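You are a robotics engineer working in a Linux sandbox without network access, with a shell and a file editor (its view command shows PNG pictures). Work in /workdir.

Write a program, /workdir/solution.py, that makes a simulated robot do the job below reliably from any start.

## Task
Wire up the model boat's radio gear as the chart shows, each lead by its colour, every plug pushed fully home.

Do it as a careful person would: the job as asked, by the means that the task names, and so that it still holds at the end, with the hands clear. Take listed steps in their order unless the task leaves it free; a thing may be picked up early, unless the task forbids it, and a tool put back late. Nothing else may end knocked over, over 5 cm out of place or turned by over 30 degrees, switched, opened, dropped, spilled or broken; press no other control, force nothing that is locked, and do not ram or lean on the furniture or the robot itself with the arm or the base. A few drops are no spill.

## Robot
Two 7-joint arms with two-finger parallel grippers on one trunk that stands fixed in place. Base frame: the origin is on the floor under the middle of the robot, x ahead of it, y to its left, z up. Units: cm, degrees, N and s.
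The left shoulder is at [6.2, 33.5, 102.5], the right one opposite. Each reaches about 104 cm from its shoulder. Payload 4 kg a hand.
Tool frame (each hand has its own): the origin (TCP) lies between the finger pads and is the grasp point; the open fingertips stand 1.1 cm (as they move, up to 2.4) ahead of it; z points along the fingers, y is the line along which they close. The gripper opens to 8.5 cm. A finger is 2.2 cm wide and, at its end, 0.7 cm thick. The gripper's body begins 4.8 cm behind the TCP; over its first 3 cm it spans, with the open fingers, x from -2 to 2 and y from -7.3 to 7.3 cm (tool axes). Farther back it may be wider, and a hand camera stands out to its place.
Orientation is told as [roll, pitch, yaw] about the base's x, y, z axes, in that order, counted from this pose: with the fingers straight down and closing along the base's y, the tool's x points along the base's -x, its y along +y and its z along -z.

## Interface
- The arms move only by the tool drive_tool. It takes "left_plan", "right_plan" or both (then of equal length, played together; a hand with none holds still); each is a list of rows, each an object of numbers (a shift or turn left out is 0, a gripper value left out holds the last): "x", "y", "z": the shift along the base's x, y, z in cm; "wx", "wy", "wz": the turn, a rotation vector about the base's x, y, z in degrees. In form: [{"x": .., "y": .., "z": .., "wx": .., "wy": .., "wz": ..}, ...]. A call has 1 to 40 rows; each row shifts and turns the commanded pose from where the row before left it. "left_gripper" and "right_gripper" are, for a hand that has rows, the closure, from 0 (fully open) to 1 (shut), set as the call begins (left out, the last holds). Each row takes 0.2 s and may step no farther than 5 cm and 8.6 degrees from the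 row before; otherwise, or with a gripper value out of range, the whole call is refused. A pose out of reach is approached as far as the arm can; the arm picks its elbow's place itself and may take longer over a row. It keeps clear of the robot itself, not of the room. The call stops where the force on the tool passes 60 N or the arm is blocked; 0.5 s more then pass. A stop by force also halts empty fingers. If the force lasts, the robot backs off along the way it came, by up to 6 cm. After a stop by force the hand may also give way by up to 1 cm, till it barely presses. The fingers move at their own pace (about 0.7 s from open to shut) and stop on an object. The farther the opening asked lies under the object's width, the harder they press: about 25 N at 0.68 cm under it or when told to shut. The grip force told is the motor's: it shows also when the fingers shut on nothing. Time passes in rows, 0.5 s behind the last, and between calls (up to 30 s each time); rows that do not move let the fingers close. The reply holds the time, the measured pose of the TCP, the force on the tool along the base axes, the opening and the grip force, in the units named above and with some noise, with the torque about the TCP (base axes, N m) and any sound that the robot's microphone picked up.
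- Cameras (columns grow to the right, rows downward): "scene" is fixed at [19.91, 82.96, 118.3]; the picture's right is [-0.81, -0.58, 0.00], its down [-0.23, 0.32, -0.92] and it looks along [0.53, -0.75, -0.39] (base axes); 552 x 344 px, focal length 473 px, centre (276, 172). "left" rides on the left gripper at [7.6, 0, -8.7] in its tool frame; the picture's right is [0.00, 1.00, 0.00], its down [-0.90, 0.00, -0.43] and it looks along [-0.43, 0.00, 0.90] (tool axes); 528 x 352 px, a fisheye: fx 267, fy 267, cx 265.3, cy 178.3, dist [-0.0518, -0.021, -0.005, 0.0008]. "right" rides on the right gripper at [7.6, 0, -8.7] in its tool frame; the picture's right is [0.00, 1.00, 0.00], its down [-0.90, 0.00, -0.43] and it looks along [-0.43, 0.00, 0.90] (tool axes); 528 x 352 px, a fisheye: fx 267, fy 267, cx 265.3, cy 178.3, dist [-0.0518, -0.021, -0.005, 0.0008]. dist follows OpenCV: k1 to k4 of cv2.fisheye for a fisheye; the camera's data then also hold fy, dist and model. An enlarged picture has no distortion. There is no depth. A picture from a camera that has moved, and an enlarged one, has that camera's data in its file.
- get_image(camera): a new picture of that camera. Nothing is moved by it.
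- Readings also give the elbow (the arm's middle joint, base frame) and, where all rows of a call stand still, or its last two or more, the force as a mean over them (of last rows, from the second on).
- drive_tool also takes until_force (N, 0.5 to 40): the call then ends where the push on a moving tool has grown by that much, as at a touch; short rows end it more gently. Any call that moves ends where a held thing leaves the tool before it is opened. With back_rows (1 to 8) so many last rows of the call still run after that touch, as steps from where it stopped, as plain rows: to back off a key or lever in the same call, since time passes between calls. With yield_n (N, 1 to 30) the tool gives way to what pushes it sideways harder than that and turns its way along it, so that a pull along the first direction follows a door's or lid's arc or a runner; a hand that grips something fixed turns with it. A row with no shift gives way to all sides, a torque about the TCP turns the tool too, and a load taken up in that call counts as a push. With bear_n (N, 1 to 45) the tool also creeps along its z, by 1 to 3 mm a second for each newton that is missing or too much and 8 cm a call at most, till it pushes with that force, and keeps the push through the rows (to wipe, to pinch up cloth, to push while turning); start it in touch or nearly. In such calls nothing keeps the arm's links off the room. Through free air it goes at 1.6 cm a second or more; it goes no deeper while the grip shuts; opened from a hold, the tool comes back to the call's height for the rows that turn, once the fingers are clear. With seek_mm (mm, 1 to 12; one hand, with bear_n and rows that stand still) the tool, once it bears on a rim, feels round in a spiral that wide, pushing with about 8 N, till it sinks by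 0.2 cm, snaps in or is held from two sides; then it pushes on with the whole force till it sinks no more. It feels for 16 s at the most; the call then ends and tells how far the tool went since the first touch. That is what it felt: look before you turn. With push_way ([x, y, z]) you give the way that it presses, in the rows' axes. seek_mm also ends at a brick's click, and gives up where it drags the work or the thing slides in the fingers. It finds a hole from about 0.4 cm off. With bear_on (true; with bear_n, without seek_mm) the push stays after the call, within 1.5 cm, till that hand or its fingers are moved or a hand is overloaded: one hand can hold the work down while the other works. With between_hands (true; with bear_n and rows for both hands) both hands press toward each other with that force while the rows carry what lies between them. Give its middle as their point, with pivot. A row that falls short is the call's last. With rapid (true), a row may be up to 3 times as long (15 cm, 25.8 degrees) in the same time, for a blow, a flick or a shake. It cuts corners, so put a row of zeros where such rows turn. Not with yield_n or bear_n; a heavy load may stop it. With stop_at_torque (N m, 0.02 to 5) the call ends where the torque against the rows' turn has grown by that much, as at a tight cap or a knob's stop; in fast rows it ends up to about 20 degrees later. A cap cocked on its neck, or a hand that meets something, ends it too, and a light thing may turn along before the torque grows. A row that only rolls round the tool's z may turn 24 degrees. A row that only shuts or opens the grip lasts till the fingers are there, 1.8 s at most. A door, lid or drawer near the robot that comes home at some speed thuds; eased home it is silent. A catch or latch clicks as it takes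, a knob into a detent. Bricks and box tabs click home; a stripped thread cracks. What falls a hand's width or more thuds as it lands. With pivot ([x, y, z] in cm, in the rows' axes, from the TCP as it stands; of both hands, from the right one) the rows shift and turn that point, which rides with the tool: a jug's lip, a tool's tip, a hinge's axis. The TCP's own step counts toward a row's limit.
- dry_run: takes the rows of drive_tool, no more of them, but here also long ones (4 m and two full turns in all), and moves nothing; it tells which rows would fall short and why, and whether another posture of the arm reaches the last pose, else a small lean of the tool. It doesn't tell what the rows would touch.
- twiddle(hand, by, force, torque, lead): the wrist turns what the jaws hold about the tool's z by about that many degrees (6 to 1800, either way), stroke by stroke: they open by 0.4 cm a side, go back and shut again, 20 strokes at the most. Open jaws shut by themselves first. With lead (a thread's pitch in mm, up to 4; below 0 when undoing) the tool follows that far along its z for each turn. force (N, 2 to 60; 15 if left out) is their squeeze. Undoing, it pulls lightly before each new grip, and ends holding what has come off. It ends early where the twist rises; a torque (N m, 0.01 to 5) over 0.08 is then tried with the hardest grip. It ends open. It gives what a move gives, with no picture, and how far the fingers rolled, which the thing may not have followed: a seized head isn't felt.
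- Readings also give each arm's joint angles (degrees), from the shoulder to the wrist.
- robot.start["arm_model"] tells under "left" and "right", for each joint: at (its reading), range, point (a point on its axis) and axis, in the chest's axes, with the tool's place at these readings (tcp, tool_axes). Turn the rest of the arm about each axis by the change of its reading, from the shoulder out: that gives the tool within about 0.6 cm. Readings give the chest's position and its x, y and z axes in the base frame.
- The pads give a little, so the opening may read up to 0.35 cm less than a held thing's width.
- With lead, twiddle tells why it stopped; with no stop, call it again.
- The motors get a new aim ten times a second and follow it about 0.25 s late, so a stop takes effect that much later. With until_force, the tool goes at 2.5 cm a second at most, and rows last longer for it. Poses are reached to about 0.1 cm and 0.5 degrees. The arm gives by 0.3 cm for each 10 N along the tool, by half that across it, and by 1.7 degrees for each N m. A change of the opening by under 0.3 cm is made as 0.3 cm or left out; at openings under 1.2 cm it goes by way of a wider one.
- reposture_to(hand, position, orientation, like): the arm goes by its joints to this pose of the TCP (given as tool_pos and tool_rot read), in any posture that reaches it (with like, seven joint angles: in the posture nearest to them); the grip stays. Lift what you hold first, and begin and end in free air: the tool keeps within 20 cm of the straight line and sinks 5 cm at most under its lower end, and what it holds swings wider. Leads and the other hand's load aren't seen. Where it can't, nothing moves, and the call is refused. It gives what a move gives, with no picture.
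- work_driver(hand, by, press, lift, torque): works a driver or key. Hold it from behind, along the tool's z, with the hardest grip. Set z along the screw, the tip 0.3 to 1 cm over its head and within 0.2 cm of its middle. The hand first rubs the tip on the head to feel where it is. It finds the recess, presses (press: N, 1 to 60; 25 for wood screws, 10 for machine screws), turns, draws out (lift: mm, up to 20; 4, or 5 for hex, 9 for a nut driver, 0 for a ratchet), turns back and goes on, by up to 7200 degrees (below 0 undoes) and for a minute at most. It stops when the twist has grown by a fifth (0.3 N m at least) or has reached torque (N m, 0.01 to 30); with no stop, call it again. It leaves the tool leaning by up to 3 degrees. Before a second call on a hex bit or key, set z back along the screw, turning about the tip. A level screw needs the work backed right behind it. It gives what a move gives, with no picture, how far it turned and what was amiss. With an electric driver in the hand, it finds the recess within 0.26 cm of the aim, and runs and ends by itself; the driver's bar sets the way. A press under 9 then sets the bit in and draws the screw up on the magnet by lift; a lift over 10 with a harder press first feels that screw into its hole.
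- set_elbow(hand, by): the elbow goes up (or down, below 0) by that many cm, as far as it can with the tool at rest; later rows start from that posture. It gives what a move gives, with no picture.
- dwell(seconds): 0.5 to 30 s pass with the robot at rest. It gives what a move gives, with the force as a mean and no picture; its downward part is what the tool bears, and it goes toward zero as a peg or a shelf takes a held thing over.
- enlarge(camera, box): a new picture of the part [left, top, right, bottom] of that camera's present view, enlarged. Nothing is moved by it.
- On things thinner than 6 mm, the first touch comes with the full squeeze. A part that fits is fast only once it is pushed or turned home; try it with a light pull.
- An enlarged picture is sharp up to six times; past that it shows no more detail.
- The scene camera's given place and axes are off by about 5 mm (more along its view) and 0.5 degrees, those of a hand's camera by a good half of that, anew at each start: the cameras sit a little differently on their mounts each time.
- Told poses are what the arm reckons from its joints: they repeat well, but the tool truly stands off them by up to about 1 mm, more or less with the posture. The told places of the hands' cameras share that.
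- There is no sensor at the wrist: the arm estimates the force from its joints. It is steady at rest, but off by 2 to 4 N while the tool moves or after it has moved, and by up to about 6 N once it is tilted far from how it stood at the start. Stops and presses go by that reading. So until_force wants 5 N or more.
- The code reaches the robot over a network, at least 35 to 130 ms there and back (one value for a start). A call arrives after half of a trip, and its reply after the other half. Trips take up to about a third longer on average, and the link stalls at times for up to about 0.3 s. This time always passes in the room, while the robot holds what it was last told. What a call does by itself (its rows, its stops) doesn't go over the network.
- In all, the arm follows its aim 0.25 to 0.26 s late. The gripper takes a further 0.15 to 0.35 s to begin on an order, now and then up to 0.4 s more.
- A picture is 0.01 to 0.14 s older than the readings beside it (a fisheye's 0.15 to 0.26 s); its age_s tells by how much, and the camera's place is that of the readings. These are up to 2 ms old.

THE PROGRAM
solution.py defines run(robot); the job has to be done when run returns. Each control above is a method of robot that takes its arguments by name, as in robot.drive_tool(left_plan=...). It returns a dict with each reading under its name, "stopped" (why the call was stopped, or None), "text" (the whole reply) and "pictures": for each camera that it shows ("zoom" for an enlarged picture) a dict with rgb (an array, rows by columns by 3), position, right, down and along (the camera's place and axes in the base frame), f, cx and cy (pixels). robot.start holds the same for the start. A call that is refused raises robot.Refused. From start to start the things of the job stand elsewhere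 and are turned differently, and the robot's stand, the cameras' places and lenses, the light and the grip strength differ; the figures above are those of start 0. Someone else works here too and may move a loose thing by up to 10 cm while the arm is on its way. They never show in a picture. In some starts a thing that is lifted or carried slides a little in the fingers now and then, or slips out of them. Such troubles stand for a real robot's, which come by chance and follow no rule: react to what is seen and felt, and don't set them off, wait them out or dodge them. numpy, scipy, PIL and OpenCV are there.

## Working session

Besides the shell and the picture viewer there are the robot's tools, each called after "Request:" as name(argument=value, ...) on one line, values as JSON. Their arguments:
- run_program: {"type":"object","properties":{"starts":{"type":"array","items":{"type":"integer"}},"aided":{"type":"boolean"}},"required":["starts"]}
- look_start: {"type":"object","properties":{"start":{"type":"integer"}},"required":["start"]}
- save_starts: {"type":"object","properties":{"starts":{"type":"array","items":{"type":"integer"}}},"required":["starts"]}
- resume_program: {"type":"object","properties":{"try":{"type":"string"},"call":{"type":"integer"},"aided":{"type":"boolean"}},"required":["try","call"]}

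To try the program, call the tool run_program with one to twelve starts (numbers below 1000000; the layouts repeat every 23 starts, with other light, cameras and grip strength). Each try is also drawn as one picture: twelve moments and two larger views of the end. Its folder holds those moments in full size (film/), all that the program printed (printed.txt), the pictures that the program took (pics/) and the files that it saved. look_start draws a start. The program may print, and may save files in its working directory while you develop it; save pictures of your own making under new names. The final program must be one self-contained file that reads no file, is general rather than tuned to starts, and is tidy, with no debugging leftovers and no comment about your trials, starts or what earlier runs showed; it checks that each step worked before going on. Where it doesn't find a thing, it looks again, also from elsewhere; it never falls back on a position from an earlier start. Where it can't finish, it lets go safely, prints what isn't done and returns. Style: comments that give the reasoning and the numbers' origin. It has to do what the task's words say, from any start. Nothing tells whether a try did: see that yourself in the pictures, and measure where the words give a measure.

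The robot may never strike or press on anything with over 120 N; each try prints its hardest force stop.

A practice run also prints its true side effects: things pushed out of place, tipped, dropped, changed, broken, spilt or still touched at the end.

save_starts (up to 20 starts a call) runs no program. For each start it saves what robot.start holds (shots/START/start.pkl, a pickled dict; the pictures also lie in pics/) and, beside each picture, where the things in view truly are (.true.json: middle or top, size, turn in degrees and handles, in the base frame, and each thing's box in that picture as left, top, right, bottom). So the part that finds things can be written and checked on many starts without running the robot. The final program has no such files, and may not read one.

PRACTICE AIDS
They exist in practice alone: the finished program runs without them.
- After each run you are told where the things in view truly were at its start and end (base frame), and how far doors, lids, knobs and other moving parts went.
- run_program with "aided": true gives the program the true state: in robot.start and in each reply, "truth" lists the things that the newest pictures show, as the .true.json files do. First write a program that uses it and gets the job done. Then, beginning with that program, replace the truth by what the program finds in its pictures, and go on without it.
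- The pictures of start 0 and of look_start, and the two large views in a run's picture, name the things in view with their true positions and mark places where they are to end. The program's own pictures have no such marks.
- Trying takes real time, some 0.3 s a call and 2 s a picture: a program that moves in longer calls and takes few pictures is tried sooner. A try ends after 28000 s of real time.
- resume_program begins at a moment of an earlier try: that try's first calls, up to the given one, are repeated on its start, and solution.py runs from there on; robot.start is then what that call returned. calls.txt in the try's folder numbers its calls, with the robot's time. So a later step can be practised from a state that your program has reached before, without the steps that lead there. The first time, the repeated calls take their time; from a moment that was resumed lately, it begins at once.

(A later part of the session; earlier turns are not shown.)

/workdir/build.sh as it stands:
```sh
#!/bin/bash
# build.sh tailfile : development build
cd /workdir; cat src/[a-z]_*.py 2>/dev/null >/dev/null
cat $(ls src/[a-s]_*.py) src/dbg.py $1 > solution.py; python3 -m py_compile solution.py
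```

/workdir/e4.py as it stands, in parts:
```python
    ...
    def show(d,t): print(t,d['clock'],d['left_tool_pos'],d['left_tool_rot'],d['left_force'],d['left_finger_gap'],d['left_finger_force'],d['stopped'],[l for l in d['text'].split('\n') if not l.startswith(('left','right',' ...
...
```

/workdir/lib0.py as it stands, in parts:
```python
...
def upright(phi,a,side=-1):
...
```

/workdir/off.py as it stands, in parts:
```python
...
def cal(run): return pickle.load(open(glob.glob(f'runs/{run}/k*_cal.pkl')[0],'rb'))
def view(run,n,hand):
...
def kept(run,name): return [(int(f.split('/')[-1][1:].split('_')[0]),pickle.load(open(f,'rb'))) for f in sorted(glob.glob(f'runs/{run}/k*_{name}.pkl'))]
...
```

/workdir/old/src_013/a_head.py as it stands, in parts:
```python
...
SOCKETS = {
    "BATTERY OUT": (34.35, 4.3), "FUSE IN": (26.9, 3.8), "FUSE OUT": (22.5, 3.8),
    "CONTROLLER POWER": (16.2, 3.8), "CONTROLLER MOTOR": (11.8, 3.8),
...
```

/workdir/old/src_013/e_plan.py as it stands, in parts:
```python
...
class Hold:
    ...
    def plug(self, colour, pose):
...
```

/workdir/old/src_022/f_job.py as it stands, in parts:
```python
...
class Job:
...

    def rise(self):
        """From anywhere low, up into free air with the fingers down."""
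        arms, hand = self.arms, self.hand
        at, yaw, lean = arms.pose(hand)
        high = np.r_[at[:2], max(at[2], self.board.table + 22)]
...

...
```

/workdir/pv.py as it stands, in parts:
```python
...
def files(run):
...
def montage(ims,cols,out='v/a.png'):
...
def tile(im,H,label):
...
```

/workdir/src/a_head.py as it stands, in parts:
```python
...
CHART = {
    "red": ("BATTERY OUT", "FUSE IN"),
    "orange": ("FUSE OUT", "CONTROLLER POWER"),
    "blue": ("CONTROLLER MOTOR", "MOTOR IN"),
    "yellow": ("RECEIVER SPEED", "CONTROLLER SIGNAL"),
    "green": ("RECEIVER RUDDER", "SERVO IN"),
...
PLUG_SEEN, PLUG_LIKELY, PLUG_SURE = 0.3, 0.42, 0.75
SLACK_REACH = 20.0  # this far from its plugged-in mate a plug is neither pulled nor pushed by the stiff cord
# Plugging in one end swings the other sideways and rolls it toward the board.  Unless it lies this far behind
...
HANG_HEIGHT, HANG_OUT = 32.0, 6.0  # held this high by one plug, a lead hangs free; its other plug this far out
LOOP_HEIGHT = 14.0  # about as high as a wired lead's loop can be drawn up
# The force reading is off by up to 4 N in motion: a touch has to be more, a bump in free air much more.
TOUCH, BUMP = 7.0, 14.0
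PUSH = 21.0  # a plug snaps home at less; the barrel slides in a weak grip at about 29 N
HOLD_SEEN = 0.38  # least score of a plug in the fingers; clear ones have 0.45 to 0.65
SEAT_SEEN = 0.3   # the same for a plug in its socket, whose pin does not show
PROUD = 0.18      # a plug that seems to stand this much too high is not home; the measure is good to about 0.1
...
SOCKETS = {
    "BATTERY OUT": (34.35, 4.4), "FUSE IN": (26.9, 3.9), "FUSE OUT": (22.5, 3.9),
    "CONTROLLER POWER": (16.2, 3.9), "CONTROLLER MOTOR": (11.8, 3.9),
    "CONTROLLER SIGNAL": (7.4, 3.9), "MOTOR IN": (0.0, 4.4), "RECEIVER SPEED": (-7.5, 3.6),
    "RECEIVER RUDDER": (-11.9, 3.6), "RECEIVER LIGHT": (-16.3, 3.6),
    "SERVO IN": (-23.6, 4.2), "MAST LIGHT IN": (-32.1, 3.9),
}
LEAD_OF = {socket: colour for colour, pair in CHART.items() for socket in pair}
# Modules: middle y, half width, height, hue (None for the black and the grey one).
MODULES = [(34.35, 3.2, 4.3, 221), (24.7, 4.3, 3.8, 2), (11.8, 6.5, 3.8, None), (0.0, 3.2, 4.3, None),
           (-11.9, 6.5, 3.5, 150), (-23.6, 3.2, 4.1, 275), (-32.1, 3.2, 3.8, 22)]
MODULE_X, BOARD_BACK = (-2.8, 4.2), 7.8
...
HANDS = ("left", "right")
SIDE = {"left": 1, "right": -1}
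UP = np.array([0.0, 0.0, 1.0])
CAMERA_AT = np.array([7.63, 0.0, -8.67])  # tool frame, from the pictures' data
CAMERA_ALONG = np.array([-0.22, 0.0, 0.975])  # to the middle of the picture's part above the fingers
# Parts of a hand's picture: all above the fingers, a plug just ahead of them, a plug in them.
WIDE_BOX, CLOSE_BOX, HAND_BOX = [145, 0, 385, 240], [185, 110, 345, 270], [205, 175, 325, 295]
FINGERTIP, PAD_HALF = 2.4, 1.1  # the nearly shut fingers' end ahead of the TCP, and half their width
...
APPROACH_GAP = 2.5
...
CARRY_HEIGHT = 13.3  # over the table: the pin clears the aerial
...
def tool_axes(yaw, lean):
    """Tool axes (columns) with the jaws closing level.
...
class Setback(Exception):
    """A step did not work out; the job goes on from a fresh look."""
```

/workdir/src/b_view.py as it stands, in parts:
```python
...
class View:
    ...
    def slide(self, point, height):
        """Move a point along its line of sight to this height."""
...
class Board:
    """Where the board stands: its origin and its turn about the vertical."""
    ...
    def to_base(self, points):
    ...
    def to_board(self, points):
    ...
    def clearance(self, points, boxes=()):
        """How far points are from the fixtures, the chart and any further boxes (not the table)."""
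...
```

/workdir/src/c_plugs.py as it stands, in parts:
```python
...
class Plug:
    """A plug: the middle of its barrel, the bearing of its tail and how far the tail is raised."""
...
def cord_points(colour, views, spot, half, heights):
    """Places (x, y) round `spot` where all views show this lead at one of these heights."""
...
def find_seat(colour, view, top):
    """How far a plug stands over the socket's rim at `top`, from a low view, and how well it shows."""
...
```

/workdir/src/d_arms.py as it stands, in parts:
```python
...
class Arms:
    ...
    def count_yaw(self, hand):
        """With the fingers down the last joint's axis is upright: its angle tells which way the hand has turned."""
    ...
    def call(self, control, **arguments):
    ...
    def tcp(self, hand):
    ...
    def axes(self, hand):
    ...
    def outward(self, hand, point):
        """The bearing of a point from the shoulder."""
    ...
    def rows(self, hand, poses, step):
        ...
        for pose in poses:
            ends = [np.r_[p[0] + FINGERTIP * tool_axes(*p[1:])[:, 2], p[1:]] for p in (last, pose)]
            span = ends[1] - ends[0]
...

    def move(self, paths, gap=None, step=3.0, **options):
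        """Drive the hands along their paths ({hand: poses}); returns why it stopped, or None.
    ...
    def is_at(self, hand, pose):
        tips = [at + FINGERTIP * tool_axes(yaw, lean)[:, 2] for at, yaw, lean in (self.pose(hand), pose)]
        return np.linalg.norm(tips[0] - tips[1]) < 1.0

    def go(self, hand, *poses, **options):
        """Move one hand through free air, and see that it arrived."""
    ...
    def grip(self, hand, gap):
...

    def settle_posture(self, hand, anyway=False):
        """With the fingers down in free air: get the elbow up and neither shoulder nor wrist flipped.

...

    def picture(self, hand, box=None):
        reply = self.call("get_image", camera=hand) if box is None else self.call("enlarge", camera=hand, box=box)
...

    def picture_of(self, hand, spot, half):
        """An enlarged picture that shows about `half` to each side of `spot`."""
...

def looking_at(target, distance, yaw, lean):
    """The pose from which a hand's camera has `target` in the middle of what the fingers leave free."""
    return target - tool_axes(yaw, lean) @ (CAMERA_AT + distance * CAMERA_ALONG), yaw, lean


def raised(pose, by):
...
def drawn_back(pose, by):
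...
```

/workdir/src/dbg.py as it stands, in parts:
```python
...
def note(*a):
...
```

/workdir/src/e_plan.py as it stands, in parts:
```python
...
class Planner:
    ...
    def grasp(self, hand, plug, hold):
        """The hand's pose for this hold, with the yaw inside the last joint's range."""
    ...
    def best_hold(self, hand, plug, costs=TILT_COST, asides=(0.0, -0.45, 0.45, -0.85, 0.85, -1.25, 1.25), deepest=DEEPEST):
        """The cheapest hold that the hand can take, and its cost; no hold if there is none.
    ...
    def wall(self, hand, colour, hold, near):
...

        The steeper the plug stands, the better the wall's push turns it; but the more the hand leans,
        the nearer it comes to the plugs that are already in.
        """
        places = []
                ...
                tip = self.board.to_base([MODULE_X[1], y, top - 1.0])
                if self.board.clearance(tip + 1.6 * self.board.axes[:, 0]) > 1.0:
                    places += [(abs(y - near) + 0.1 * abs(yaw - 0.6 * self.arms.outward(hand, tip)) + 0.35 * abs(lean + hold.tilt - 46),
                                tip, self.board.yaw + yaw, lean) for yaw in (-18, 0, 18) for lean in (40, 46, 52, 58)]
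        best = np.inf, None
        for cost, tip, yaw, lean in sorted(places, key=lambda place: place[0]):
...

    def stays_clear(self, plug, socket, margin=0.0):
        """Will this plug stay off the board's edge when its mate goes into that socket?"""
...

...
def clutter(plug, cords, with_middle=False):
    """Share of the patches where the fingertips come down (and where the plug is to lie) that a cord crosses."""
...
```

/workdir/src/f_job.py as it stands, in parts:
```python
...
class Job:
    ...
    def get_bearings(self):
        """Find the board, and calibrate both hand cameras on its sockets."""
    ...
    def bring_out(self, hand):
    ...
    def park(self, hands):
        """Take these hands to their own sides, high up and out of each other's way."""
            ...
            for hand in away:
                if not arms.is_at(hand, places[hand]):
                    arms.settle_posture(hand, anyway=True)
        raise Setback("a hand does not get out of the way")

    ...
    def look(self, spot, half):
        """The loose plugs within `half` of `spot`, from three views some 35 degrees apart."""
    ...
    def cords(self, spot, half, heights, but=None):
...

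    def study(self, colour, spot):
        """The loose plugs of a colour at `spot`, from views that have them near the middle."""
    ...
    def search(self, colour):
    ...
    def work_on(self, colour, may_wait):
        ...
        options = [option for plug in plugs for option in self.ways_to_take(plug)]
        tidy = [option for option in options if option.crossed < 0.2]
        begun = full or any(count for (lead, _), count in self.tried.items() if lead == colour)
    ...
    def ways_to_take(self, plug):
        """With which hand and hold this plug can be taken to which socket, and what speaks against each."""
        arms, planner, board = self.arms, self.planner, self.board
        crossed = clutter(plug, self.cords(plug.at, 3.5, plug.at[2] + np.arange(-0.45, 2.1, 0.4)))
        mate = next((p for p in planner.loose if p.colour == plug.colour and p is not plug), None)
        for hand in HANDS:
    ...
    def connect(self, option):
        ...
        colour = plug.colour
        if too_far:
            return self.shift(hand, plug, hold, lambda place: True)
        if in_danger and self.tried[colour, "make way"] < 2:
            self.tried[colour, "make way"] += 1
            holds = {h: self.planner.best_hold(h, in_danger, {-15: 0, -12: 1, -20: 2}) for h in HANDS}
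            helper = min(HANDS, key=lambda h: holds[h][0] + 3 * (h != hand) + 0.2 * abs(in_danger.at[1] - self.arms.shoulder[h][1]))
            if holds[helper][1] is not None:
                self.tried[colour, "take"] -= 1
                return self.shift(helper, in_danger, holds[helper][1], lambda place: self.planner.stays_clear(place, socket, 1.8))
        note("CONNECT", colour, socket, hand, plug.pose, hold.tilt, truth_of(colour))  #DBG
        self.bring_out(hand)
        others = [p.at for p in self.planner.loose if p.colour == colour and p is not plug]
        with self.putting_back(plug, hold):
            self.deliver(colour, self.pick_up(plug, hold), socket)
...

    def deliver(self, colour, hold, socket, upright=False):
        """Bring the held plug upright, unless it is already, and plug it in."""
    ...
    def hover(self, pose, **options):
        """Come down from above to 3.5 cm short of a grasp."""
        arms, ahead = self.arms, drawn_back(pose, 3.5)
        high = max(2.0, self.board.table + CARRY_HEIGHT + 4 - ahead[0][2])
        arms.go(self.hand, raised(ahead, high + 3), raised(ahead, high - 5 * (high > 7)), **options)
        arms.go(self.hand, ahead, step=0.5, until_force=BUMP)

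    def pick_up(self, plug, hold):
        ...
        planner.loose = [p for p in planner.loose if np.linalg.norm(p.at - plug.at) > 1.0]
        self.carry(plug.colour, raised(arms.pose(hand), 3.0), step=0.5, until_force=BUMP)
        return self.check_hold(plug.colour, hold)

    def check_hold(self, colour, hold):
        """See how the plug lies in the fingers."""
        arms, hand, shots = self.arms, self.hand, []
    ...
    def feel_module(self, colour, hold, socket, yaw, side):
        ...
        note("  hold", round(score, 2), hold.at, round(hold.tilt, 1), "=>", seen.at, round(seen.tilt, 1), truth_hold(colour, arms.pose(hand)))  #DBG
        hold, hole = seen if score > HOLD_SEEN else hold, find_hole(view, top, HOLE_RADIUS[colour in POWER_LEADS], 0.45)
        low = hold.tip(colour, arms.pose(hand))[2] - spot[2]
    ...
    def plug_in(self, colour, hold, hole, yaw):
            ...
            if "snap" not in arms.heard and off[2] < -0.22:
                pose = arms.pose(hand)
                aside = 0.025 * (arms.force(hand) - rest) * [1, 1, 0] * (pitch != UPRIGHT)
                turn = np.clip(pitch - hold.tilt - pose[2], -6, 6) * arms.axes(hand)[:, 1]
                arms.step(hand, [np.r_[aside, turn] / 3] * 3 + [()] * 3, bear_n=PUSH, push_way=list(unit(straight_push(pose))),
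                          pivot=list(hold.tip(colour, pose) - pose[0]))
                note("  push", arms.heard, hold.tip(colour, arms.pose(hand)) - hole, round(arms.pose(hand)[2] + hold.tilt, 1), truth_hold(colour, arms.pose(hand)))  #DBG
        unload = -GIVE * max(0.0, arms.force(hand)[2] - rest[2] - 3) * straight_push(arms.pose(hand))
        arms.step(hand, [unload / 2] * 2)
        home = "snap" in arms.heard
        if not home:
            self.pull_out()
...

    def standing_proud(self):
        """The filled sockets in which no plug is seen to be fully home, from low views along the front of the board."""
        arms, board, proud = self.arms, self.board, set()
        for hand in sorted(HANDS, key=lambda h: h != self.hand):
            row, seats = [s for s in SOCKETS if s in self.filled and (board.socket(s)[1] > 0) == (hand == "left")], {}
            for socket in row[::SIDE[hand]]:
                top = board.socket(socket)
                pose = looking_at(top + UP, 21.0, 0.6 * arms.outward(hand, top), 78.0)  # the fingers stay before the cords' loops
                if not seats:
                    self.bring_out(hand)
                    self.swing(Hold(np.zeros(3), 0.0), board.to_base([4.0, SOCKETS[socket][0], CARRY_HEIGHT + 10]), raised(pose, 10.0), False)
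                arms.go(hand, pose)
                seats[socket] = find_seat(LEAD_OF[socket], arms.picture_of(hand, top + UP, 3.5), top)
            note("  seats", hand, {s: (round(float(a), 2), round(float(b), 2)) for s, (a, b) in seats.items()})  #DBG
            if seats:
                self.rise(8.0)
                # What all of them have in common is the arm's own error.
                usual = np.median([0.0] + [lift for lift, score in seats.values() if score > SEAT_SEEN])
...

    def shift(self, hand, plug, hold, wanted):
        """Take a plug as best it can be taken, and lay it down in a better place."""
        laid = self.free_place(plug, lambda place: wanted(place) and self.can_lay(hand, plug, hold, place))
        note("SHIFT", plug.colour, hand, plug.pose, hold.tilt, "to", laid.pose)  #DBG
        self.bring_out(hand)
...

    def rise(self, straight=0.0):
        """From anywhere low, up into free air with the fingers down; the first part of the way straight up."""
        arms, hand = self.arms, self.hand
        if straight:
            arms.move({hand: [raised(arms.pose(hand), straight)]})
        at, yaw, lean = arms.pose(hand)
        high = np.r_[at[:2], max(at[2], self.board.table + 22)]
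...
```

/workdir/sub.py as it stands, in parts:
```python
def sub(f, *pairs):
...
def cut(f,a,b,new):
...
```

```bash
cd /workdir && nproc && cat > v/over.py <<'E'
import sys,re; sys.path.insert(0,'.')
from off import *
from multiprocessing import Pool
def one(run):
    c=cal(run); board=Board(c['board']); F=pv.files(run); looks=kept(run,'look'); out=[]
    for l in open(f'runs/{run}/log.txt'):
        m=re.match(r'\[(\d+)\] (CONNECT|SHIFT) (\w+) .*?\[(.*?)\]',l)
        if not m: continue
        n=int(m.group(1)); plug=Plug(m.group(3),np.array(m.group(4).split(),float))
        cand=[(k,d) for k,d in looks if k<=n and d['half']<15]
        k,d=cand[-1]
        vs=[view(run,q,d['hand']) for q in [q for q in F if q<=k][-3:]]
        for v in vs: v.at=v.at-d['error']*UP
        res=[]
        for hs in (np.arange(-0.45,2.1,0.4),np.arange(-0.45,10,0.4)):
            P={col:cord_points(col,vs,plug.at,3.5,plug.at[2]+hs) for col in CHART}
            res.append(clutter(plug,cKDTree(np.concatenate(list(P.values())))))
        who=[col for col in CHART if clutter(plug,cKDTree(P[col]))>0]
        out.append((run,n,m.group(2),plug.colour,round(board.to_board(plug.at)[0],1),round(res[0],2),round(res[1],2),who))
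    return out
runs=[f.split('/')[1] for p in sys.argv[1:] for f in sorted(glob.glob(f'runs/{p}_*'))]
with Pool(4) as p: R=sum(p.map(one,runs),[])
print(len(R))
for r in R:
    if r[6]>r[5] or r[5]>0.2: print(*r)
E
time python3 v/over.py 026 022
```

```text
2
369
026_start39 131 CONNECT yellow 14.2 0.0 0.08 ['white']
026_start39 208 CONNECT yellow 13.5 0.0 0.25 ['yellow', 'white']
026_start39 337 CONNECT yellow 15.4 0.5 0.5 ['white']
026_start39 382 SHIFT blue 14.0 0.0 0.17 ['blue']
026_start39 775 CONNECT orange 12.9 0.0 0.25 ['white']
026_start39 816 SHIFT red 12.4 0.0 0.33 ['red', 'white']
026_start39 955 CONNECT white 16.0 0.0 0.08 ['white']
026_start39 1003 CONNECT white 15.3 0.42 0.42 ['white']
026_start39 1050 CONNECT white 17.8 0.5 0.5 ['white']
026_start40 428 CONNECT red 13.0 0.0 0.08 ['white']
026_start40 517 SHIFT orange 10.1 0.17 0.25 ['white']
026_start40 572 SHIFT orange 14.2 0.0 0.08 ['orange', 'white']
026_start40 640 CONNECT orange 13.7 0.0 0.17 ['red', 'white']
026_start41 62 SHIFT blue 12.6 0.0 0.17 ['blue']
026_start41 358 SHIFT green 14.1 0.5 0.5 ['white']
026_start41 685 CONNECT red 14.6 0.25 0.25 ['red', 'white']
026_start42 210 SHIFT green 25.8 0.0 0.08 ['green']
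026_start42 275 CONNECT green 14.8 0.17 0.25 ['white']
026_start42 318 SHIFT red 13.5 0.0 0.25 ['red', 'white']
026_start42 337 CONNECT red 11.8 0.0 0.08 ['white']
026_start43 63 SHIFT blue 11.8 0.0 0.17 ['blue', 'white']
026_start43 192 CONNECT blue 13.6 0.0 0.17 ['white']
026_start44 192 CONNECT blue 19.1 0.0 0.33 ['white']
026_start44 237 SHIFT red 13.2 0.0 0.08 ['white']
026_start44 373 CONNECT green 15.9 0.08 0.25 ['white']
026_start45 340 CONNECT red 13.6 0.0 0.08 ['white']
026_start48 247 SHIFT blue 14.2 0.5 0.5 ['red', 'blue', 'white']
026_start48 298 SHIFT blue 14.2 0.33 0.33 ['white']
026_start48 351 CONNECT blue 11.3 0.08 0.25 ['white']
026_start48 475 SHIFT orange 11.1 0.0 0.33 ['orange', 'white']
026_start51 146 SHIFT blue 16.1 0.0 0.08 ['blue']
026_start51 198 SHIFT blue 10.2 0.08 0.42 ['red', 'white']
026_start51 241 CONNECT blue 15.4 0.08 0.17 ['white']
026_start51 403 CONNECT yellow 13.0 0.17 0.25 ['white']
026_start51 634 SHIFT red 10.6 0.5 0.58 ['red', 'white']
026_start51 709 CONNECT red 12.2 0.0 0.17 ['white']
026_start53 186 CONNECT orange 11.6 0.0 0.08 ['white']
026_start53 350 CONNECT white 14.1 0.0 0.17 ['white']
026_start53 403 SHIFT green 13.9 0.0 0.17 ['white']
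026_start53 725 CONNECT green 15.0 0.0 0.25 ['green']
026_start53 828 SHIFT green 12.6 0.92 1.0 ['yellow', 'green', 'white']
026_start53 848 SHIFT green 12.7 0.92 1.0 ['yellow', 'green', 'white']
026_start53 985 CONNECT green 14.5 0.17 0.42 ['green', 'white']
026_start53 1043 SHIFT green 9.5 0.5 0.5 ['white']
026_start53 1114 CONNECT yellow 14.6 0.67 1.0 ['yellow', 'green', 'white']
026_start55 55 CONNECT blue 12.6 0.0 0.08 ['blue']
026_start60 164 CONNECT green 14.2 0.0 0.08 ['white']
022_start23 377 CONNECT yellow 14.6 0.0 0.17 ['white']
022_start23 491 CONNECT orange 9.2 0.17 0.42 ['red', 'orange', 'white']
022_start23 630 CONNECT white 16.4 0.0 0.08 ['white']
022_start24 179 CONNECT blue 14.3 0.08 0.25 ['white']
022_start24 295 CONNECT yellow 13.4 0.0 0.17 ['white']
022_start26 82 CONNECT green 11.5 0.0 0.33 ['white']
022_start26 157 SHIFT blue 12.0 0.0 0.17 ['white']
022_start27 353 CONNECT yellow 12.0 0.0 0.08 ['yellow']
022_start27 421 CONNECT yellow 13.2 0.0 0.08 ['white']
022_start27 464 SHIFT orange 13.9 0.0 0.08 ['orange']
022_start29 139 CONNECT yellow 24.7 0.17 0.25 ['white']
022_start29 194 CONNECT red 12.5 0.0 0.08 ['white']
022_start29 521 SHIFT orange 12.7 0.0 0.08 ['orange']
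022_start29 540 CONNECT orange 10.3 0.08 0.33 ['red', 'white']
022_start31 61 SHIFT yellow 23.3 0.0 0.33 ['white']
022_start31 215 CONNECT yellow 16.3 0.0 0.17 ['white']
022_start31 359 CONNECT orange 15.1 0.0 0.08 ['white']
022_start31 522 SHIFT red 10.2 0.25 0.25 ['white']
022_start33 144 SHIFT blue 12.8 0.0 0.08 ['blue']
022_start33 251 SHIFT green 13.3 0.0 0.08 ['green']
022_start34 101 CONNECT white 12.3 0.0 0.17 ['white']
022_start34 294 CONNECT red 20.1 0.0 0.5 ['white']
022_start34 665 CONNECT orange 11.5 0.0 0.08 ['orange']
022_start35 122 CONNECT blue 13.9 0.08 0.25 ['white']
022_start35 168 SHIFT yellow 16.4 0.33 0.5 ['white']
022_start35 188 CONNECT yellow 15.7 0.0 0.17 ['yellow']
022_start35 234 CONNECT yellow 13.6 0.0 0.25 ['white']
022_start35 548 SHIFT orange 13.1 0.0 0.17 ['orange']
022_start36 119 CONNECT blue 9.0 0.17 0.25 ['white']
022_start36 247 SHIFT red 13.9 0.0 0.25 ['red', 'white']
022_start37 165 CONNECT green 14.2 0.0 0.08 ['white']
022_start38 220 CONNECT green 7.7 0.17 0.25 ['white']
022_start38 500 CONNECT yellow 16.7 0.0 0.08 ['white']
022_start38 999 SHIFT white 13.9 0.0 0.08 ['white']
022_start38 1017 CONNECT white 18.1 0.5 0.5 ['white']
real	1m38.905s
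user	3m1.852s
sys	0m6.513s
```

```bash
cd /workdir && cat > v/lowhold.py <<'E'
import sys,re,glob; sys.path.insert(0,'.')
import pv,cv2
ims=[];tot=0
for pre in sys.argv[1:]:
  for f in sorted(glob.glob(f'runs/{pre}_*/log.txt')):
    run=f.split('/')[1]; L=[l for l in open(f) if not l.startswith('  <')]; F=None
    for i,l in enumerate(L):
        if ' touch ' in l and ' hold ' in L[i+1]:
            tot+=1
            H=[x for x in L[i+1:i+4] if ' hold ' in x and int(re.search(r'\d+',x).group())<=int(re.search(r'\d+',L[i+1]).group())+4]
            sc=[float(x.split()[2]) for x in H]
            if sc[-1]<0.42:
                F=F or pv.files(run); n=int(re.search(r'\d+',H[0]).group())
                print(run,n,sc); ims.append(pv.tile(cv2.imread(F[n]),240,f'{run[2]}:{run[9:]}:{n} {sc[-1]}'))
print(tot); pv.montage(ims,6)
E
python3 v/lowhold.py 022 026
```

```text
022_start27 215 [0.43, 0.42, 0.38]
022_start36 167 [0.39]
022_start36 402 [0.41, 0.4]
022_start38 1221 [0.45, 0.38, 0.39]
026_start39 459 [0.31, 0.25, 0.24]
026_start40 526 [0.26, 0.19, 0.2]
026_start48 306 [0.41]
026_start51 207 [0.36, 0.32, 0.25]
026_start53 996 [0.39]
026_start53 1374 [0.34, 0.33, 0.3]
364
```

View /workdir/v/a.png

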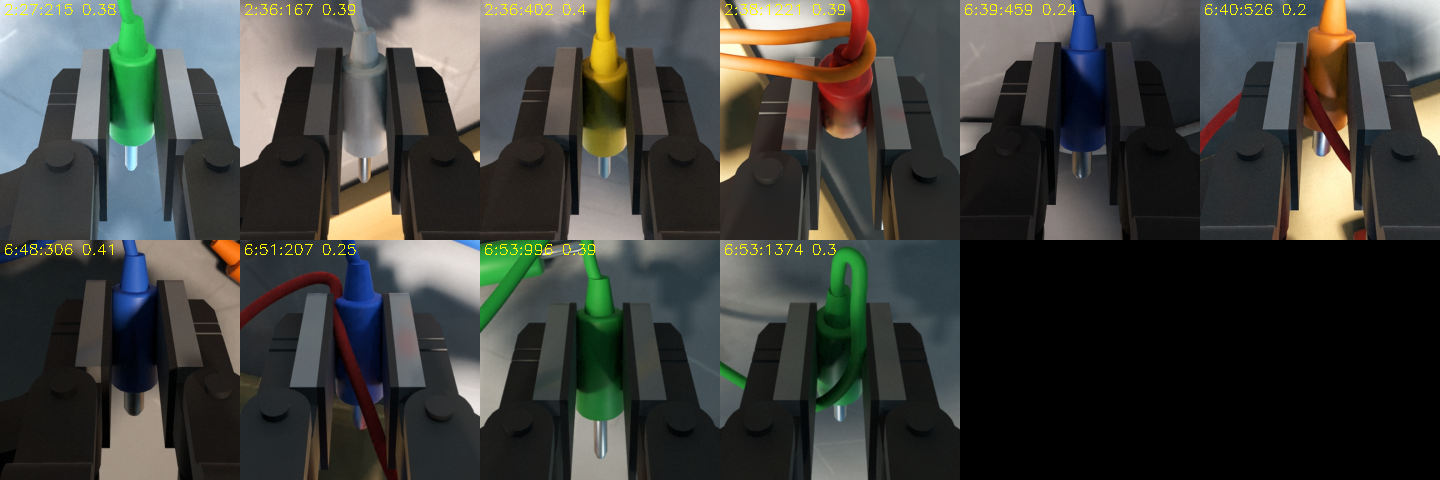

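```bash
cd /workdir && python3 - <<'E'
from sub import *
sub('src/a_head.py',
('LOOP_HEIGHT = 14.0  # about as high as a wired lead\'s loop can be drawn up\n',
 'LOOP_REACH, LOOP_HEIGHT = 11.0, 14.0  # a wired lead\'s loop hangs out this far at most, and can be drawn up this high\n'),
('HOLD_SEEN = 0.38  # least score of a plug in the fingers; clear ones have 0.45 to 0.65\n',
 'HOLD_SEEN, HOLD_CLEAR = 0.38, 0.5  # scores of a plug in the fingers: the least, and one with no cord across its pin\n'),
('"BATTERY OUT": (34.35, 4.4)','"BATTERY OUT": (34.35, 4.3)'),
('"MOTOR IN": (0.0, 4.4), "RECEIVER SPEED": (-7.5, 3.6)','"MOTOR IN": (0.0, 4.3), "RECEIVER SPEED": (-7.5, 3.65)'),
('"RECEIVER RUDDER": (-11.9, 3.6), "RECEIVER LIGHT": (-16.3, 3.6)','"RECEIVER RUDDER": (-11.9, 3.65), "RECEIVER LIGHT": (-16.3, 3.65)'),
('"SERVO IN": (-23.6, 4.2)','"SERVO IN": (-23.6, 4.25)'),
('MODULES = [(34.35, 3.2, 4.3, 221), (24.7, 4.3, 3.8, 2), (11.8, 6.5, 3.8, None), (0.0, 3.2, 4.3, None),\n           (-11.9, 6.5, 3.5, 150), (-23.6, 3.2, 4.1, 275)',
 'MODULES = [(34.35, 3.2, 4.2, 221), (24.7, 4.3, 3.8, 2), (11.8, 6.5, 3.8, None), (0.0, 3.2, 4.2, None),\n           (-11.9, 6.5, 3.55, 150), (-23.6, 3.2, 4.15, 275)'),
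('''CAMERA_ALONG = np.array([-0.22, 0.0, 0.975])  # to the middle of the picture's part above the fingers
''','''# Lines of sight: to the middle of the picture's part above the fingers, and between their open tips.
ABOVE_FINGERS, BETWEEN_FINGERS = np.array([-0.22, 0.0, 0.975]), np.array([-0.64, 0.0, 0.768])
'''),
)
sub('src/d_arms.py',
('''        tips = [at + FINGERTIP * tool_axes(yaw, lean)[:, 2] for at, yaw, lean in (self.pose(hand), pose)]
        return np.linalg.norm(tips[0] - tips[1]) < 1.0
''','''        return np.linalg.norm(self.tcp(hand) + FINGERTIP * self.axes(hand)[:, 2] - fingertips(pose)) < 1.0
'''),
('''            ends = [np.r_[p[0] + FINGERTIP * tool_axes(*p[1:])[:, 2], p[1:]] for p in (last, pose)]''',
 '''            ends = [np.r_[fingertips(p), p[1:]] for p in (last, pose)]'''),
('''def looking_at(target, distance, yaw, lean):
    """The pose from which a hand's camera has `target` in the middle of what the fingers leave free."""
    return target - tool_axes(yaw, lean) @ (CAMERA_AT + distance * CAMERA_ALONG), yaw, lean
''','''def looking_at(target, distance, yaw, lean, sight=ABOVE_FINGERS):
    """The pose from which a hand's camera has `target` on this line of sight."""
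    return target - tool_axes(yaw, lean) @ (CAMERA_AT + distance * sight), yaw, lean


def fingertips(pose):
    return pose[0] + FINGERTIP * tool_axes(*pose[1:])[:, 2]
'''),
)
cut('src/d_arms.py','    def settle_posture','    def picture(self','''    def reposture(self, hand, pose):
        """Go by the joints to this pose in free air, with the elbow up and neither shoulder nor wrist flipped."""
        turn = Rotation.from_matrix(tool_axes(*pose[1:]) @ np.diag([-1.0, 1.0, -1.0]))
        with suppress(Setback):  # a refusal moves nothing, and the posture may still do
            self.call("reposture_to", hand=hand, position=list(pose[0] - self.offsets[hand]), orientation=list(turn.as_euler("xyz", degrees=True)),
                      like=[0, 30, 0, 80, 0, 70, float(np.clip(-SIDE[hand] * pose[1], -150, 150))])
            self.count_yaw(hand)

    def settle_posture(self, hand):
        """From a flipped posture the swing to the sockets would run a joint into its end."""
        joints = self.joints(hand)
        if joints[1] < 0 or abs(joints[2]) > 110 or abs(joints[4]) > 100 or joints[5] < 0:
            self.reposture(hand, self.pose(hand))

''')
sub('src/e_plan.py',
('''                if self.board.clearance(tip + 1.6 * self.board.axes[:, 0]) > 1.0:
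                    places += [(abs(y - near) + 0.1 * abs(yaw - 0.6 * self.arms.outward(hand, tip)) + 0.35 * abs(lean + hold.tilt - 46),
                                tip, self.board.yaw + yaw, lean) for yaw in (-18, 0, 18) for lean in (40, 46, 52, 58)]
''','''                if abs(y - near) < 13 and self.board.clearance(tip + 1.6 * self.board.axes[:, 0]) > 1.0:
                    places += [(abs(y - near) + 0.1 * abs(yaw - 0.6 * self.arms.outward(hand, tip)) + 0.04 * (lean + hold.tilt - 46) ** 2,
                                tip, self.board.yaw + yaw, lean) for yaw in (-18, 0, 18) for lean in (40, 46, 52, 58) if lean + hold.tilt > 31]
'''),
('''        The steeper the plug stands, the better the wall's push turns it; but the more the hand leans,
        the nearer it comes to the plugs that are already in.
''','''        The steeper the plug stands, the better the wall's push turns it: under 31 degrees it would rather slide.
        But the more the hand leans, the nearer it comes to the plugs that are already in.
'''),
('''    def stays_clear(self''','''    def past_loops(self, pose):
        """How far behind a grasp the fingers have to come down, so as not to catch a wired lead's loop."""
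        x, y, _ = self.board.to_board(fingertips(pose))
        spans = [[SOCKETS[s][0] for s in pair] for pair in CHART.values() if self.filled.issuperset(pair)]
        overhung = x > BOARD_BACK and any(min(span) - 5 < y < max(span) + 5 for span in spans)
        return overhung * max(0.0, LOOP_REACH + 2 - x)

    def stays_clear(self'''),
)
sub('src/f_job.py',
('''                if not arms.is_at(hand, places[hand]):
                    arms.settle_posture(hand, anyway=True)
''','''                if not arms.is_at(hand, places[hand]) and arms.tcp(hand)[2] > self.board.table + 15:
                    arms.reposture(hand, places[hand])
'''),
('''        crossed = clutter(plug, self.cords(plug.at, 3.5, plug.at[2] + np.arange(-0.45, 2.1, 0.4)))
        mate =''','''        crossed = self.crossed(plug)
        mate ='''),
('''        arms, planner, board = self.arms, self.planner, self.board
        crossed = self.crossed''','''        arms, planner, board = self.arms, self.planner, self.board
        crossed = self.crossed'''),
('''    def study(self, colour, spot):''','''    def crossed(self, plug):
        """Share of cord under the fingertips, if they were to take this plug."""
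        return clutter(plug, self.cords(plug.at, 3.5, plug.at[2] + np.arange(-0.45, 2.1, 0.4)))

    def study(self, colour, spot):'''),
('''        if too_far:
            return self.shift(hand, plug, hold, lambda place: True)
        if in_danger and self.tried[colour, "make way"] < 2:
            self.tried[colour, "make way"] += 1
            holds = {h: self.planner.best_hold(h, in_danger, {-15: 0, -12: 1, -20: 2}) for h in HANDS}
            helper = min(HANDS, key=lambda h: holds[h][0] + 3 * (h != hand) + 0.2 * abs(in_danger.at[1] - self.arms.shoulder[h][1]))
            if holds[helper][1] is not None:
                self.tried[colour, "take"] -= 1
                return self.shift(helper, in_danger, holds[helper][1], lambda place: self.planner.stays_clear(place, socket, 1.8))
''','''        if too_far:
            return self.shift(hand, plug, hold, self.free_place(plug, lambda place: self.can_lay(hand, plug, hold, place)))
        if in_danger and not self.tried[colour, "make way"] and self.make_way(in_danger, socket, hand):
            return
'''),
('''        others = [p.at for p in self.planner.loose if p.colour == colour and p is not plug]
''','''        others = [p.at for p in self.planner.loose if p.colour == colour and np.linalg.norm(p.at - plug.at) > 1.0]
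'''),
('''    def deliver(self, colour''','''    def make_way(self, plug, socket, hand):
        """Move this plug back, so that it stays off the board when its mate goes into that socket; False if that is not easy."""
        holds = {h: self.planner.best_hold(h, plug, {-15: 0, -12: 1, -20: 2}) for h in HANDS}
        hand = min(HANDS, key=lambda h: holds[h][0] + 3 * (h != hand) + 0.2 * abs(plug.at[1] - self.arms.shoulder[h][1]))
        hold = holds[hand][1]
        if hold is None or self.crossed(plug) > CROSSED:
            return False
        try:  # a longer move would drag the whole lead
            laid = self.free_place(plug, lambda place: np.linalg.norm(place.at - plug.at) < 10
                                   and self.planner.stays_clear(place, socket, 1.8) and self.can_lay(hand, plug, hold, place))
        except Setback:
            return False
        self.tried.update({(plug.colour, "make way"): 1, (plug.colour, "take"): -1})
        self.shift(hand, plug, hold, laid)
        return True

    def deliver(self, colour'''),
('option.crossed < 0.2]','option.crossed < CROSSED]'),
('''    def shift(self, hand, plug, hold, wanted):
        """Take a plug as best it can be taken, and lay it down in a better place."""
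        laid = self.free_place(plug, lambda place: wanted(place) and self.can_lay(hand, plug, hold, place))
''','''    def shift(self, hand, plug, hold, laid):
        """Take a plug as best it can be taken, and lay it down in a better place."""
'''),
('''        """Come down from above to 3.5 cm short of a grasp."""
        arms, ahead = self.arms, drawn_back(pose, 3.5)
        high = max(2.0, self.board.table + CARRY_HEIGHT + 4 - ahead[0][2])
        arms.go(self.hand, raised(ahead, high + 3), raised(ahead, high - 5 * (high > 7)), **options)
        arms.go(self.hand, ahead, step=0.5, until_force=BUMP)
''','''        """Come down to just short of a grasp.  Where a loop may hang over it, come in low from behind, which pushes that aside."""
        arms, behind = self.arms, self.planner.past_loops(pose)
        short = raised(pose, 1.8) if behind else drawn_back(pose, 3.5)
        if behind: note("  behind", round(behind, 1))  #DBG
        entry = short[0] + behind * self.board.axes[:, 0], *short[1:]
        high = max(2.0, self.board.table + CARRY_HEIGHT + 4 - entry[0][2])
        arms.go(self.hand, raised(entry, high + 3), raised(entry, high - 5 * (high > 7)), **options)
        arms.go(self.hand, entry, short, step=0.5, until_force=BUMP)
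'''),
('''        self.carry(plug.colour, raised(arms.pose(hand), 3.0), step=0.5, until_force=BUMP)
        return self.check_hold(plug.colour, hold)
''','''        pose = arms.pose(hand)
        self.carry(plug.colour, raised(pose, 3.0), step=0.5, until_force=BUMP)
        seen = self.check_hold(plug.colour, hold)
        if seen is hold and self.tried[plug.colour, "unclear"] < 2:  # after that, put it down to poor light
            self.tried[plug.colour, "unclear"] += 1
            self.lower(pose, 0.2)
            arms.grip(hand, APPROACH_GAP)
            raise Setback(f"a cord seems to be caught with the {plug.colour} plug")
        return seen
'''),
('''        """See how the plug lies in the fingers."""''','''        """See how the plug lies in the fingers; returns `hold` itself if that does not show."""'''),
('hold, hole = seen if score > HOLD_SEEN else hold, find_hole','hold, hole = seen if score > HOLD_CLEAR else hold, find_hole'),
)
cut('src/f_job.py','    def standing_proud','            note("  seats"','''    def standing_proud(self):
        """The filled sockets in which no plug is seen to be fully home, from low views along the front of the board.

        With the camera on the robot's side and looking between the fingers, the hand can stay almost upright.
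        """
        arms, board, proud = self.arms, self.board, set()
        for hand in sorted(HANDS, key=lambda h: h != self.hand):
            row, seats = [s for s in SOCKETS if s in self.filled and (board.socket(s)[1] > 0) == (hand == "left")], {}
            for socket in row[::SIDE[hand]]:
                top = board.socket(socket)
                pose = looking_at(top + UP, 27.0, arms.outward(hand, top) - 160 * SIDE[hand] * TURN, -25.0, BETWEEN_FINGERS)
                if not seats:
                    self.bring_out(hand)
                    arms.go(hand, raised(pose, 12.0), gap=8.5)
                arms.go(hand, pose)
                seats[socket] = find_seat(LEAD_OF[socket], arms.picture_of(hand, top + UP, 3.5), top)
''')
sub('src/f_job.py',('''                self.rise(8.0)
''','''                arms.go(hand, raised(arms.pose(hand), 12.0))
'''),
('''    def rise(self, straight=0.0):
        """From anywhere low, up into free air with the fingers down; the first part of the way straight up."""
        arms, hand = self.arms, self.hand
        if straight:
            arms.move({hand: [raised(arms.pose(hand), straight)]})
''','''    def rise(self):
        """From anywhere low, up into free air with the fingers down."""
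        arms, hand = self.arms, self.hand
'''))
sub('src/a_head.py',('SLACK_REACH = 20.0','CROSSED = 0.2  # with more than this share of cord under the fingertips, it may be caught with the plug\nSLACK_REACH = 20.0'))
E
grep -n "CAMERA_ALONG" src/*.py; cat src/t_exp.py src/t_force.py
```

```text
def run(robot):
    start = dict(robot.start)
    start["pictures"] = {h: robot.get_image(camera=h)["pictures"][h] for h in HANDS}
    start.setdefault("arm_model", {'left': {'at': [-44.63, 39.28, -93.5, 85.1, 39.47, 95.95, 134.99], 'range': [[-175.0, 175.0], [-126.0, 126.0], [-175.0, 175.0], [2.0, 145.0], [-175.0, 175.0], [-117.0, 117.0], [-175.0, 175.0]], 'point': [[6.0, 33.0, -12.84], [5.62, 33.38, 0.0], [14.65, 43.19, 16.28], [23.76, 52.23, 32.97], [38.04, 37.27, 35.55], [45.49, 29.81, 36.66], [45.49, 29.79, 19.92]], 'axis': [[0.0, 0.0, -1.0], [-0.7025, 0.7117, 0.0], [0.4506, 0.4448, 0.774], [0.5927, 0.4993, -0.632], [0.7036, -0.7028, 0.1046], [0.7067, 0.7075, 0.0003], [0.0009, -0.0005, -1.0]], 'slides': [False, False, False, False, False, False, False], 'tcp': [45.5, 29.78, 5.71], 'tool_axes': [[-1.0, -0.0009, -0.0009], [-0.0009, 1.0, -0.0005], [0.0009, -0.0005, -1.0]]}, 'right': {'at': [4.53, 18.56, -32.39, 79.29, 9.92, 84.83, 143.42], 'range': [[-175.0, 175.0], [-126.0, 126.0], [-175.0, 175.0], [2.0, 145.0], [-175.0, 175.0], [-117.0, 117.0], [-175.0, 175.0]], 'point': [[6.0, -33.0, -12.84], [6.04, -33.54, 0.0], [12.77, -33.64, 19.94], [19.08, -32.6, 40.0], [35.42, -19.76, 38.27], [43.9, -13.48, 37.34], [43.93, -13.46, 20.6]], 'axis': [[0.0, 0.0, 1.0], [-0.079, 0.9969, 0.0], [-0.3173, -0.0251, -0.948], [-0.5729, 0.8017, 0.1705], [-0.8015, -0.5915, 0.0879], [-0.5939, 0.8046, -0.0011], [-0.0024, -0.0004, 1.0]], 'slides': [False, False, False, False, False, False, False], 'tcp':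 [43.97, -13.46, 6.39], 'tool_axes': [[-1.0, 0.0026, -0.0024], [0.0026, 1.0, 0.0004], [0.0024, 0.0004, -1.0]]}})
    robot.start = start
    job = Job(robot)
    arms = job.arms
    job.board = board = Board([60.75436338908498, 0.9324009266801682, 73.99065131027305, -0.020685018634639507])
    arms.mounts = {h: np.array(m) for h, m in {'left': [0.02278204613551743, -0.10731556551306021, 0.06785933774710515, -0.2792857616087693, -0.24260188991375622, 0.0531684272019617], 'right': [0.00468854393957172, -0.013449322756897667, 0.18362010428552, 0.036620048352069424, 0.24305581569369689, 0.023560982776403727]}.items()}
    job.filled |= set(SOCKETS)
    job.planner = Planner(arms, board, job.filled)
    for hand in HANDS:
        job.bring_out(hand)
        first = True
        for socket in sorted(SOCKETS, key=lambda s: -SIDE[hand] * SOCKETS[s][0])[:7]:
            top = board.socket(socket)
            yaw = 0.6 * arms.outward(hand, top)
            pose = looking_at(top, 20.0, yaw, 78.0)
            if first:
                hold = job.planner.hold(job.behind(socket), BEST_TILT)
                job.swing(hold, board.to_base([6.0, SOCKETS[socket][0], CARRY_HEIGHT + 8]), raised(pose, 6.0), False)
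            first = False
            arms.move({hand: [pose]})
            v = arms.picture_of(hand, top + UP, 3.5)
            keep("seat", dict(hand=hand, socket=socket))
        job.rise()

PATIENCE = 1000.0
_work = Job.work_on
_forced = set()
def work_on(self, colour, may_wait):
    full = [s for s in CHART[colour] if s in self.filled]
    if full and colour not in _forced:
        _forced.add(colour)
        for p in self.search(colour): list(self.ways_to_take(p))
        note("FORCED", colour, truth_of(colour))
        return self.lay_out(full[0], [])
    return _work(self, colour, may_wait)
Job.work_on = work_on


def run(robot):
    job = Job(robot)
    job.attempt(job.wire)
    if job.planner is not None:
        job.attempt(job.park, HANDS)
    for colour in CHART:
        for socket in job.missing(colour):
            print(f"not done: the {colour} lead is not plugged into {socket}")
    print(len(job.filled), round(_time.time() - _T0))  #DBG
```

```bash
cd /workdir && sed -i 's/ - 160 \* SIDE\[hand\] \* TURN, -25.0/ - 155 * SIDE[hand], -25.0/' src/f_job.py && cat > src/t_insp.py <<'E'


def run(robot):
    job = Job(robot)
    job.get_bearings()
    job.look(job.board.to_base([15.0, -22, 0.0]), 19.0)
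    job.filled |= set(SOCKETS)
    job.standing_proud()
    job.arms.reposture("left", (np.array([50.0, 52.0, job.board.table + 30]), 0.0, 10.0))
    job.park(HANDS)
E
./build.sh src/t_insp.py
```

```text
(no output)
```

Request:
run_program(starts=[40,48])

```text
start 40: the program ran to its end; ended at 92 s after 68 calls; force stops 0; side effects: none; picture: runs/027_start40/film.png
truly, at the start (base frame, cm): red lead middle [83.1, 32.8, 74.4]; red plug middle [73.8, 32.9, 74.6], turned -73.0 degrees; red plug middle [75.3, 27.6, 74.6], turned -74.0 degrees; orange lead middle [80.2, 38.5, 74.2]; orange plug middle [72.7, 44.1, 74.6], turned -110.0 degrees; orange plug middle [70.9, 38.9, 74.6], turned -110.0 degrees; blue lead middle [81.7, 14.0, 74.2]; blue plug middle [73.5, 18.4, 74.6], turned -101.0 degrees; blue plug middle [72.4, 12.9, 74.6], turned -101.0 degrees; yellow lead middle [87.5, -7.9, 74.2]; yellow plug middle [79.7, -4.6, 74.6], turned -97.0 degrees; yellow plug middle [79.0, -10.1, 74.6], turned -97.0 degrees; green lead middle [86.5, -18.8, 74.2]; green plug middle [76.9, -19.6, 74.6], turned -69.0 degrees; green plug middle [78.9, -24.7, 74.6], turned -69.0 degrees; white lead middle [80.7, 1.9, 74.2]
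truly, at the end (base frame, cm): red lead middle [83.1, 32.8, 74.4]; red plug middle [73.8, 32.9, 74.6], turned -73.0 degrees; red plug middle [75.3, 27.6, 74.6], turned -74.0 degrees; orange lead middle [80.2, 38.5, 74.2]; orange plug middle [72.7, 44.1, 74.6], turned -110.0 degrees; orange plug middle [70.9, 38.9, 74.6], turned -110.0 degrees; blue lead middle [81.7, 14.0, 74.2]; blue plug middle [73.5, 18.4, 74.6], turned -101.0 degrees; blue plug middle [72.4, 12.9, 74.6], turned -101.0 degrees; yellow lead middle [87.5, -7.9, 74.2]; yellow plug middle [79.7, -4.6, 74.6], turned -97.0 degrees; yellow plug middle [79.0, -10.1, 74.6], turned -97.0 degrees; green lead middle [86.5, -18.8, 74.2]; green plug middle [76.9, -19.6, 74.6], turned -69.0 degrees; green plug middle [78.9, -24.7, 74.6], turned -69.0 degrees; white lead middle [80.7, 1.9, 74.2]

start 48: the program ran to its end; ended at 92 s after 68 calls; force stops 0; side effects: none; picture: runs/027_start48/film.png
truly, at the start (base frame, cm): red lead middle [86.1, 14.7, 74.2]; red plug middle [76.9, 13.1, 74.6], turned -63.0 degrees; red plug middle [79.4, 8.2, 74.6], turned -63.0 degrees; orange lead middle [81.0, 22.2, 74.2]; orange plug middle [72.1, 25.3, 74.6], turned -92.0 degrees; orange plug middle [72.0, 19.7, 74.6], turned -92.0 degrees; blue lead middle [80.4, -6.0, 74.2]; blue plug middle [73.2, 0.0, 74.6], turned -113.0 degrees; blue plug middle [71.0, -5.2, 74.6], turned -113.0 degrees; yellow lead middle [91.3, -31.7, 75.3]; yellow plug middle [85.4, -23.9, 74.6], turned -118.0 degrees; yellow plug middle [82.9, -28.7, 74.6], turned -118.0 degrees; green lead middle [81.5, -34.7, 74.2]; green plug middle [72.7, -31.0, 74.6], turned -96.0 degrees; green plug middle [72.2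, -36.6, 74.6], turned -96.0 degrees; white lead middle [84.8, -10.0, 74.3]
truly, at the end (base frame, cm): red lead middle [86.1, 14.7, 74.2]; red plug middle [76.9, 13.1, 74.6], turned -63.0 degrees; red plug middle [79.4, 8.2, 74.6], turned -63.0 degrees; orange lead middle [81.0, 22.2, 74.2]; orange plug middle [72.1, 25.3, 74.6], turned -92.0 degrees; orange plug middle [72.0, 19.7, 74.6], turned -92.0 degrees; blue lead middle [80.4, -6.0, 74.2]; blue plug middle [73.2, 0.0, 74.6], turned -113.0 degrees; blue plug middle [71.0, -5.2, 74.6], turned -113.0 degrees; yellow lead middle [91.3, -31.7, 75.3]; yellow plug middle [85.4, -23.9, 74.6], turned -118.0 degrees; yellow plug middle [82.9, -28.7, 74.6], turned -118.0 degrees; green lead middle [81.5, -34.7, 74.2]; green plug middle [72.7, -31.0, 74.6], turned -96.0 degrees; green plug middle [72.2, -36.6, 74.6], turned -96.0 degrees; white lead middle [84.8, -10.0, 74.3]
```

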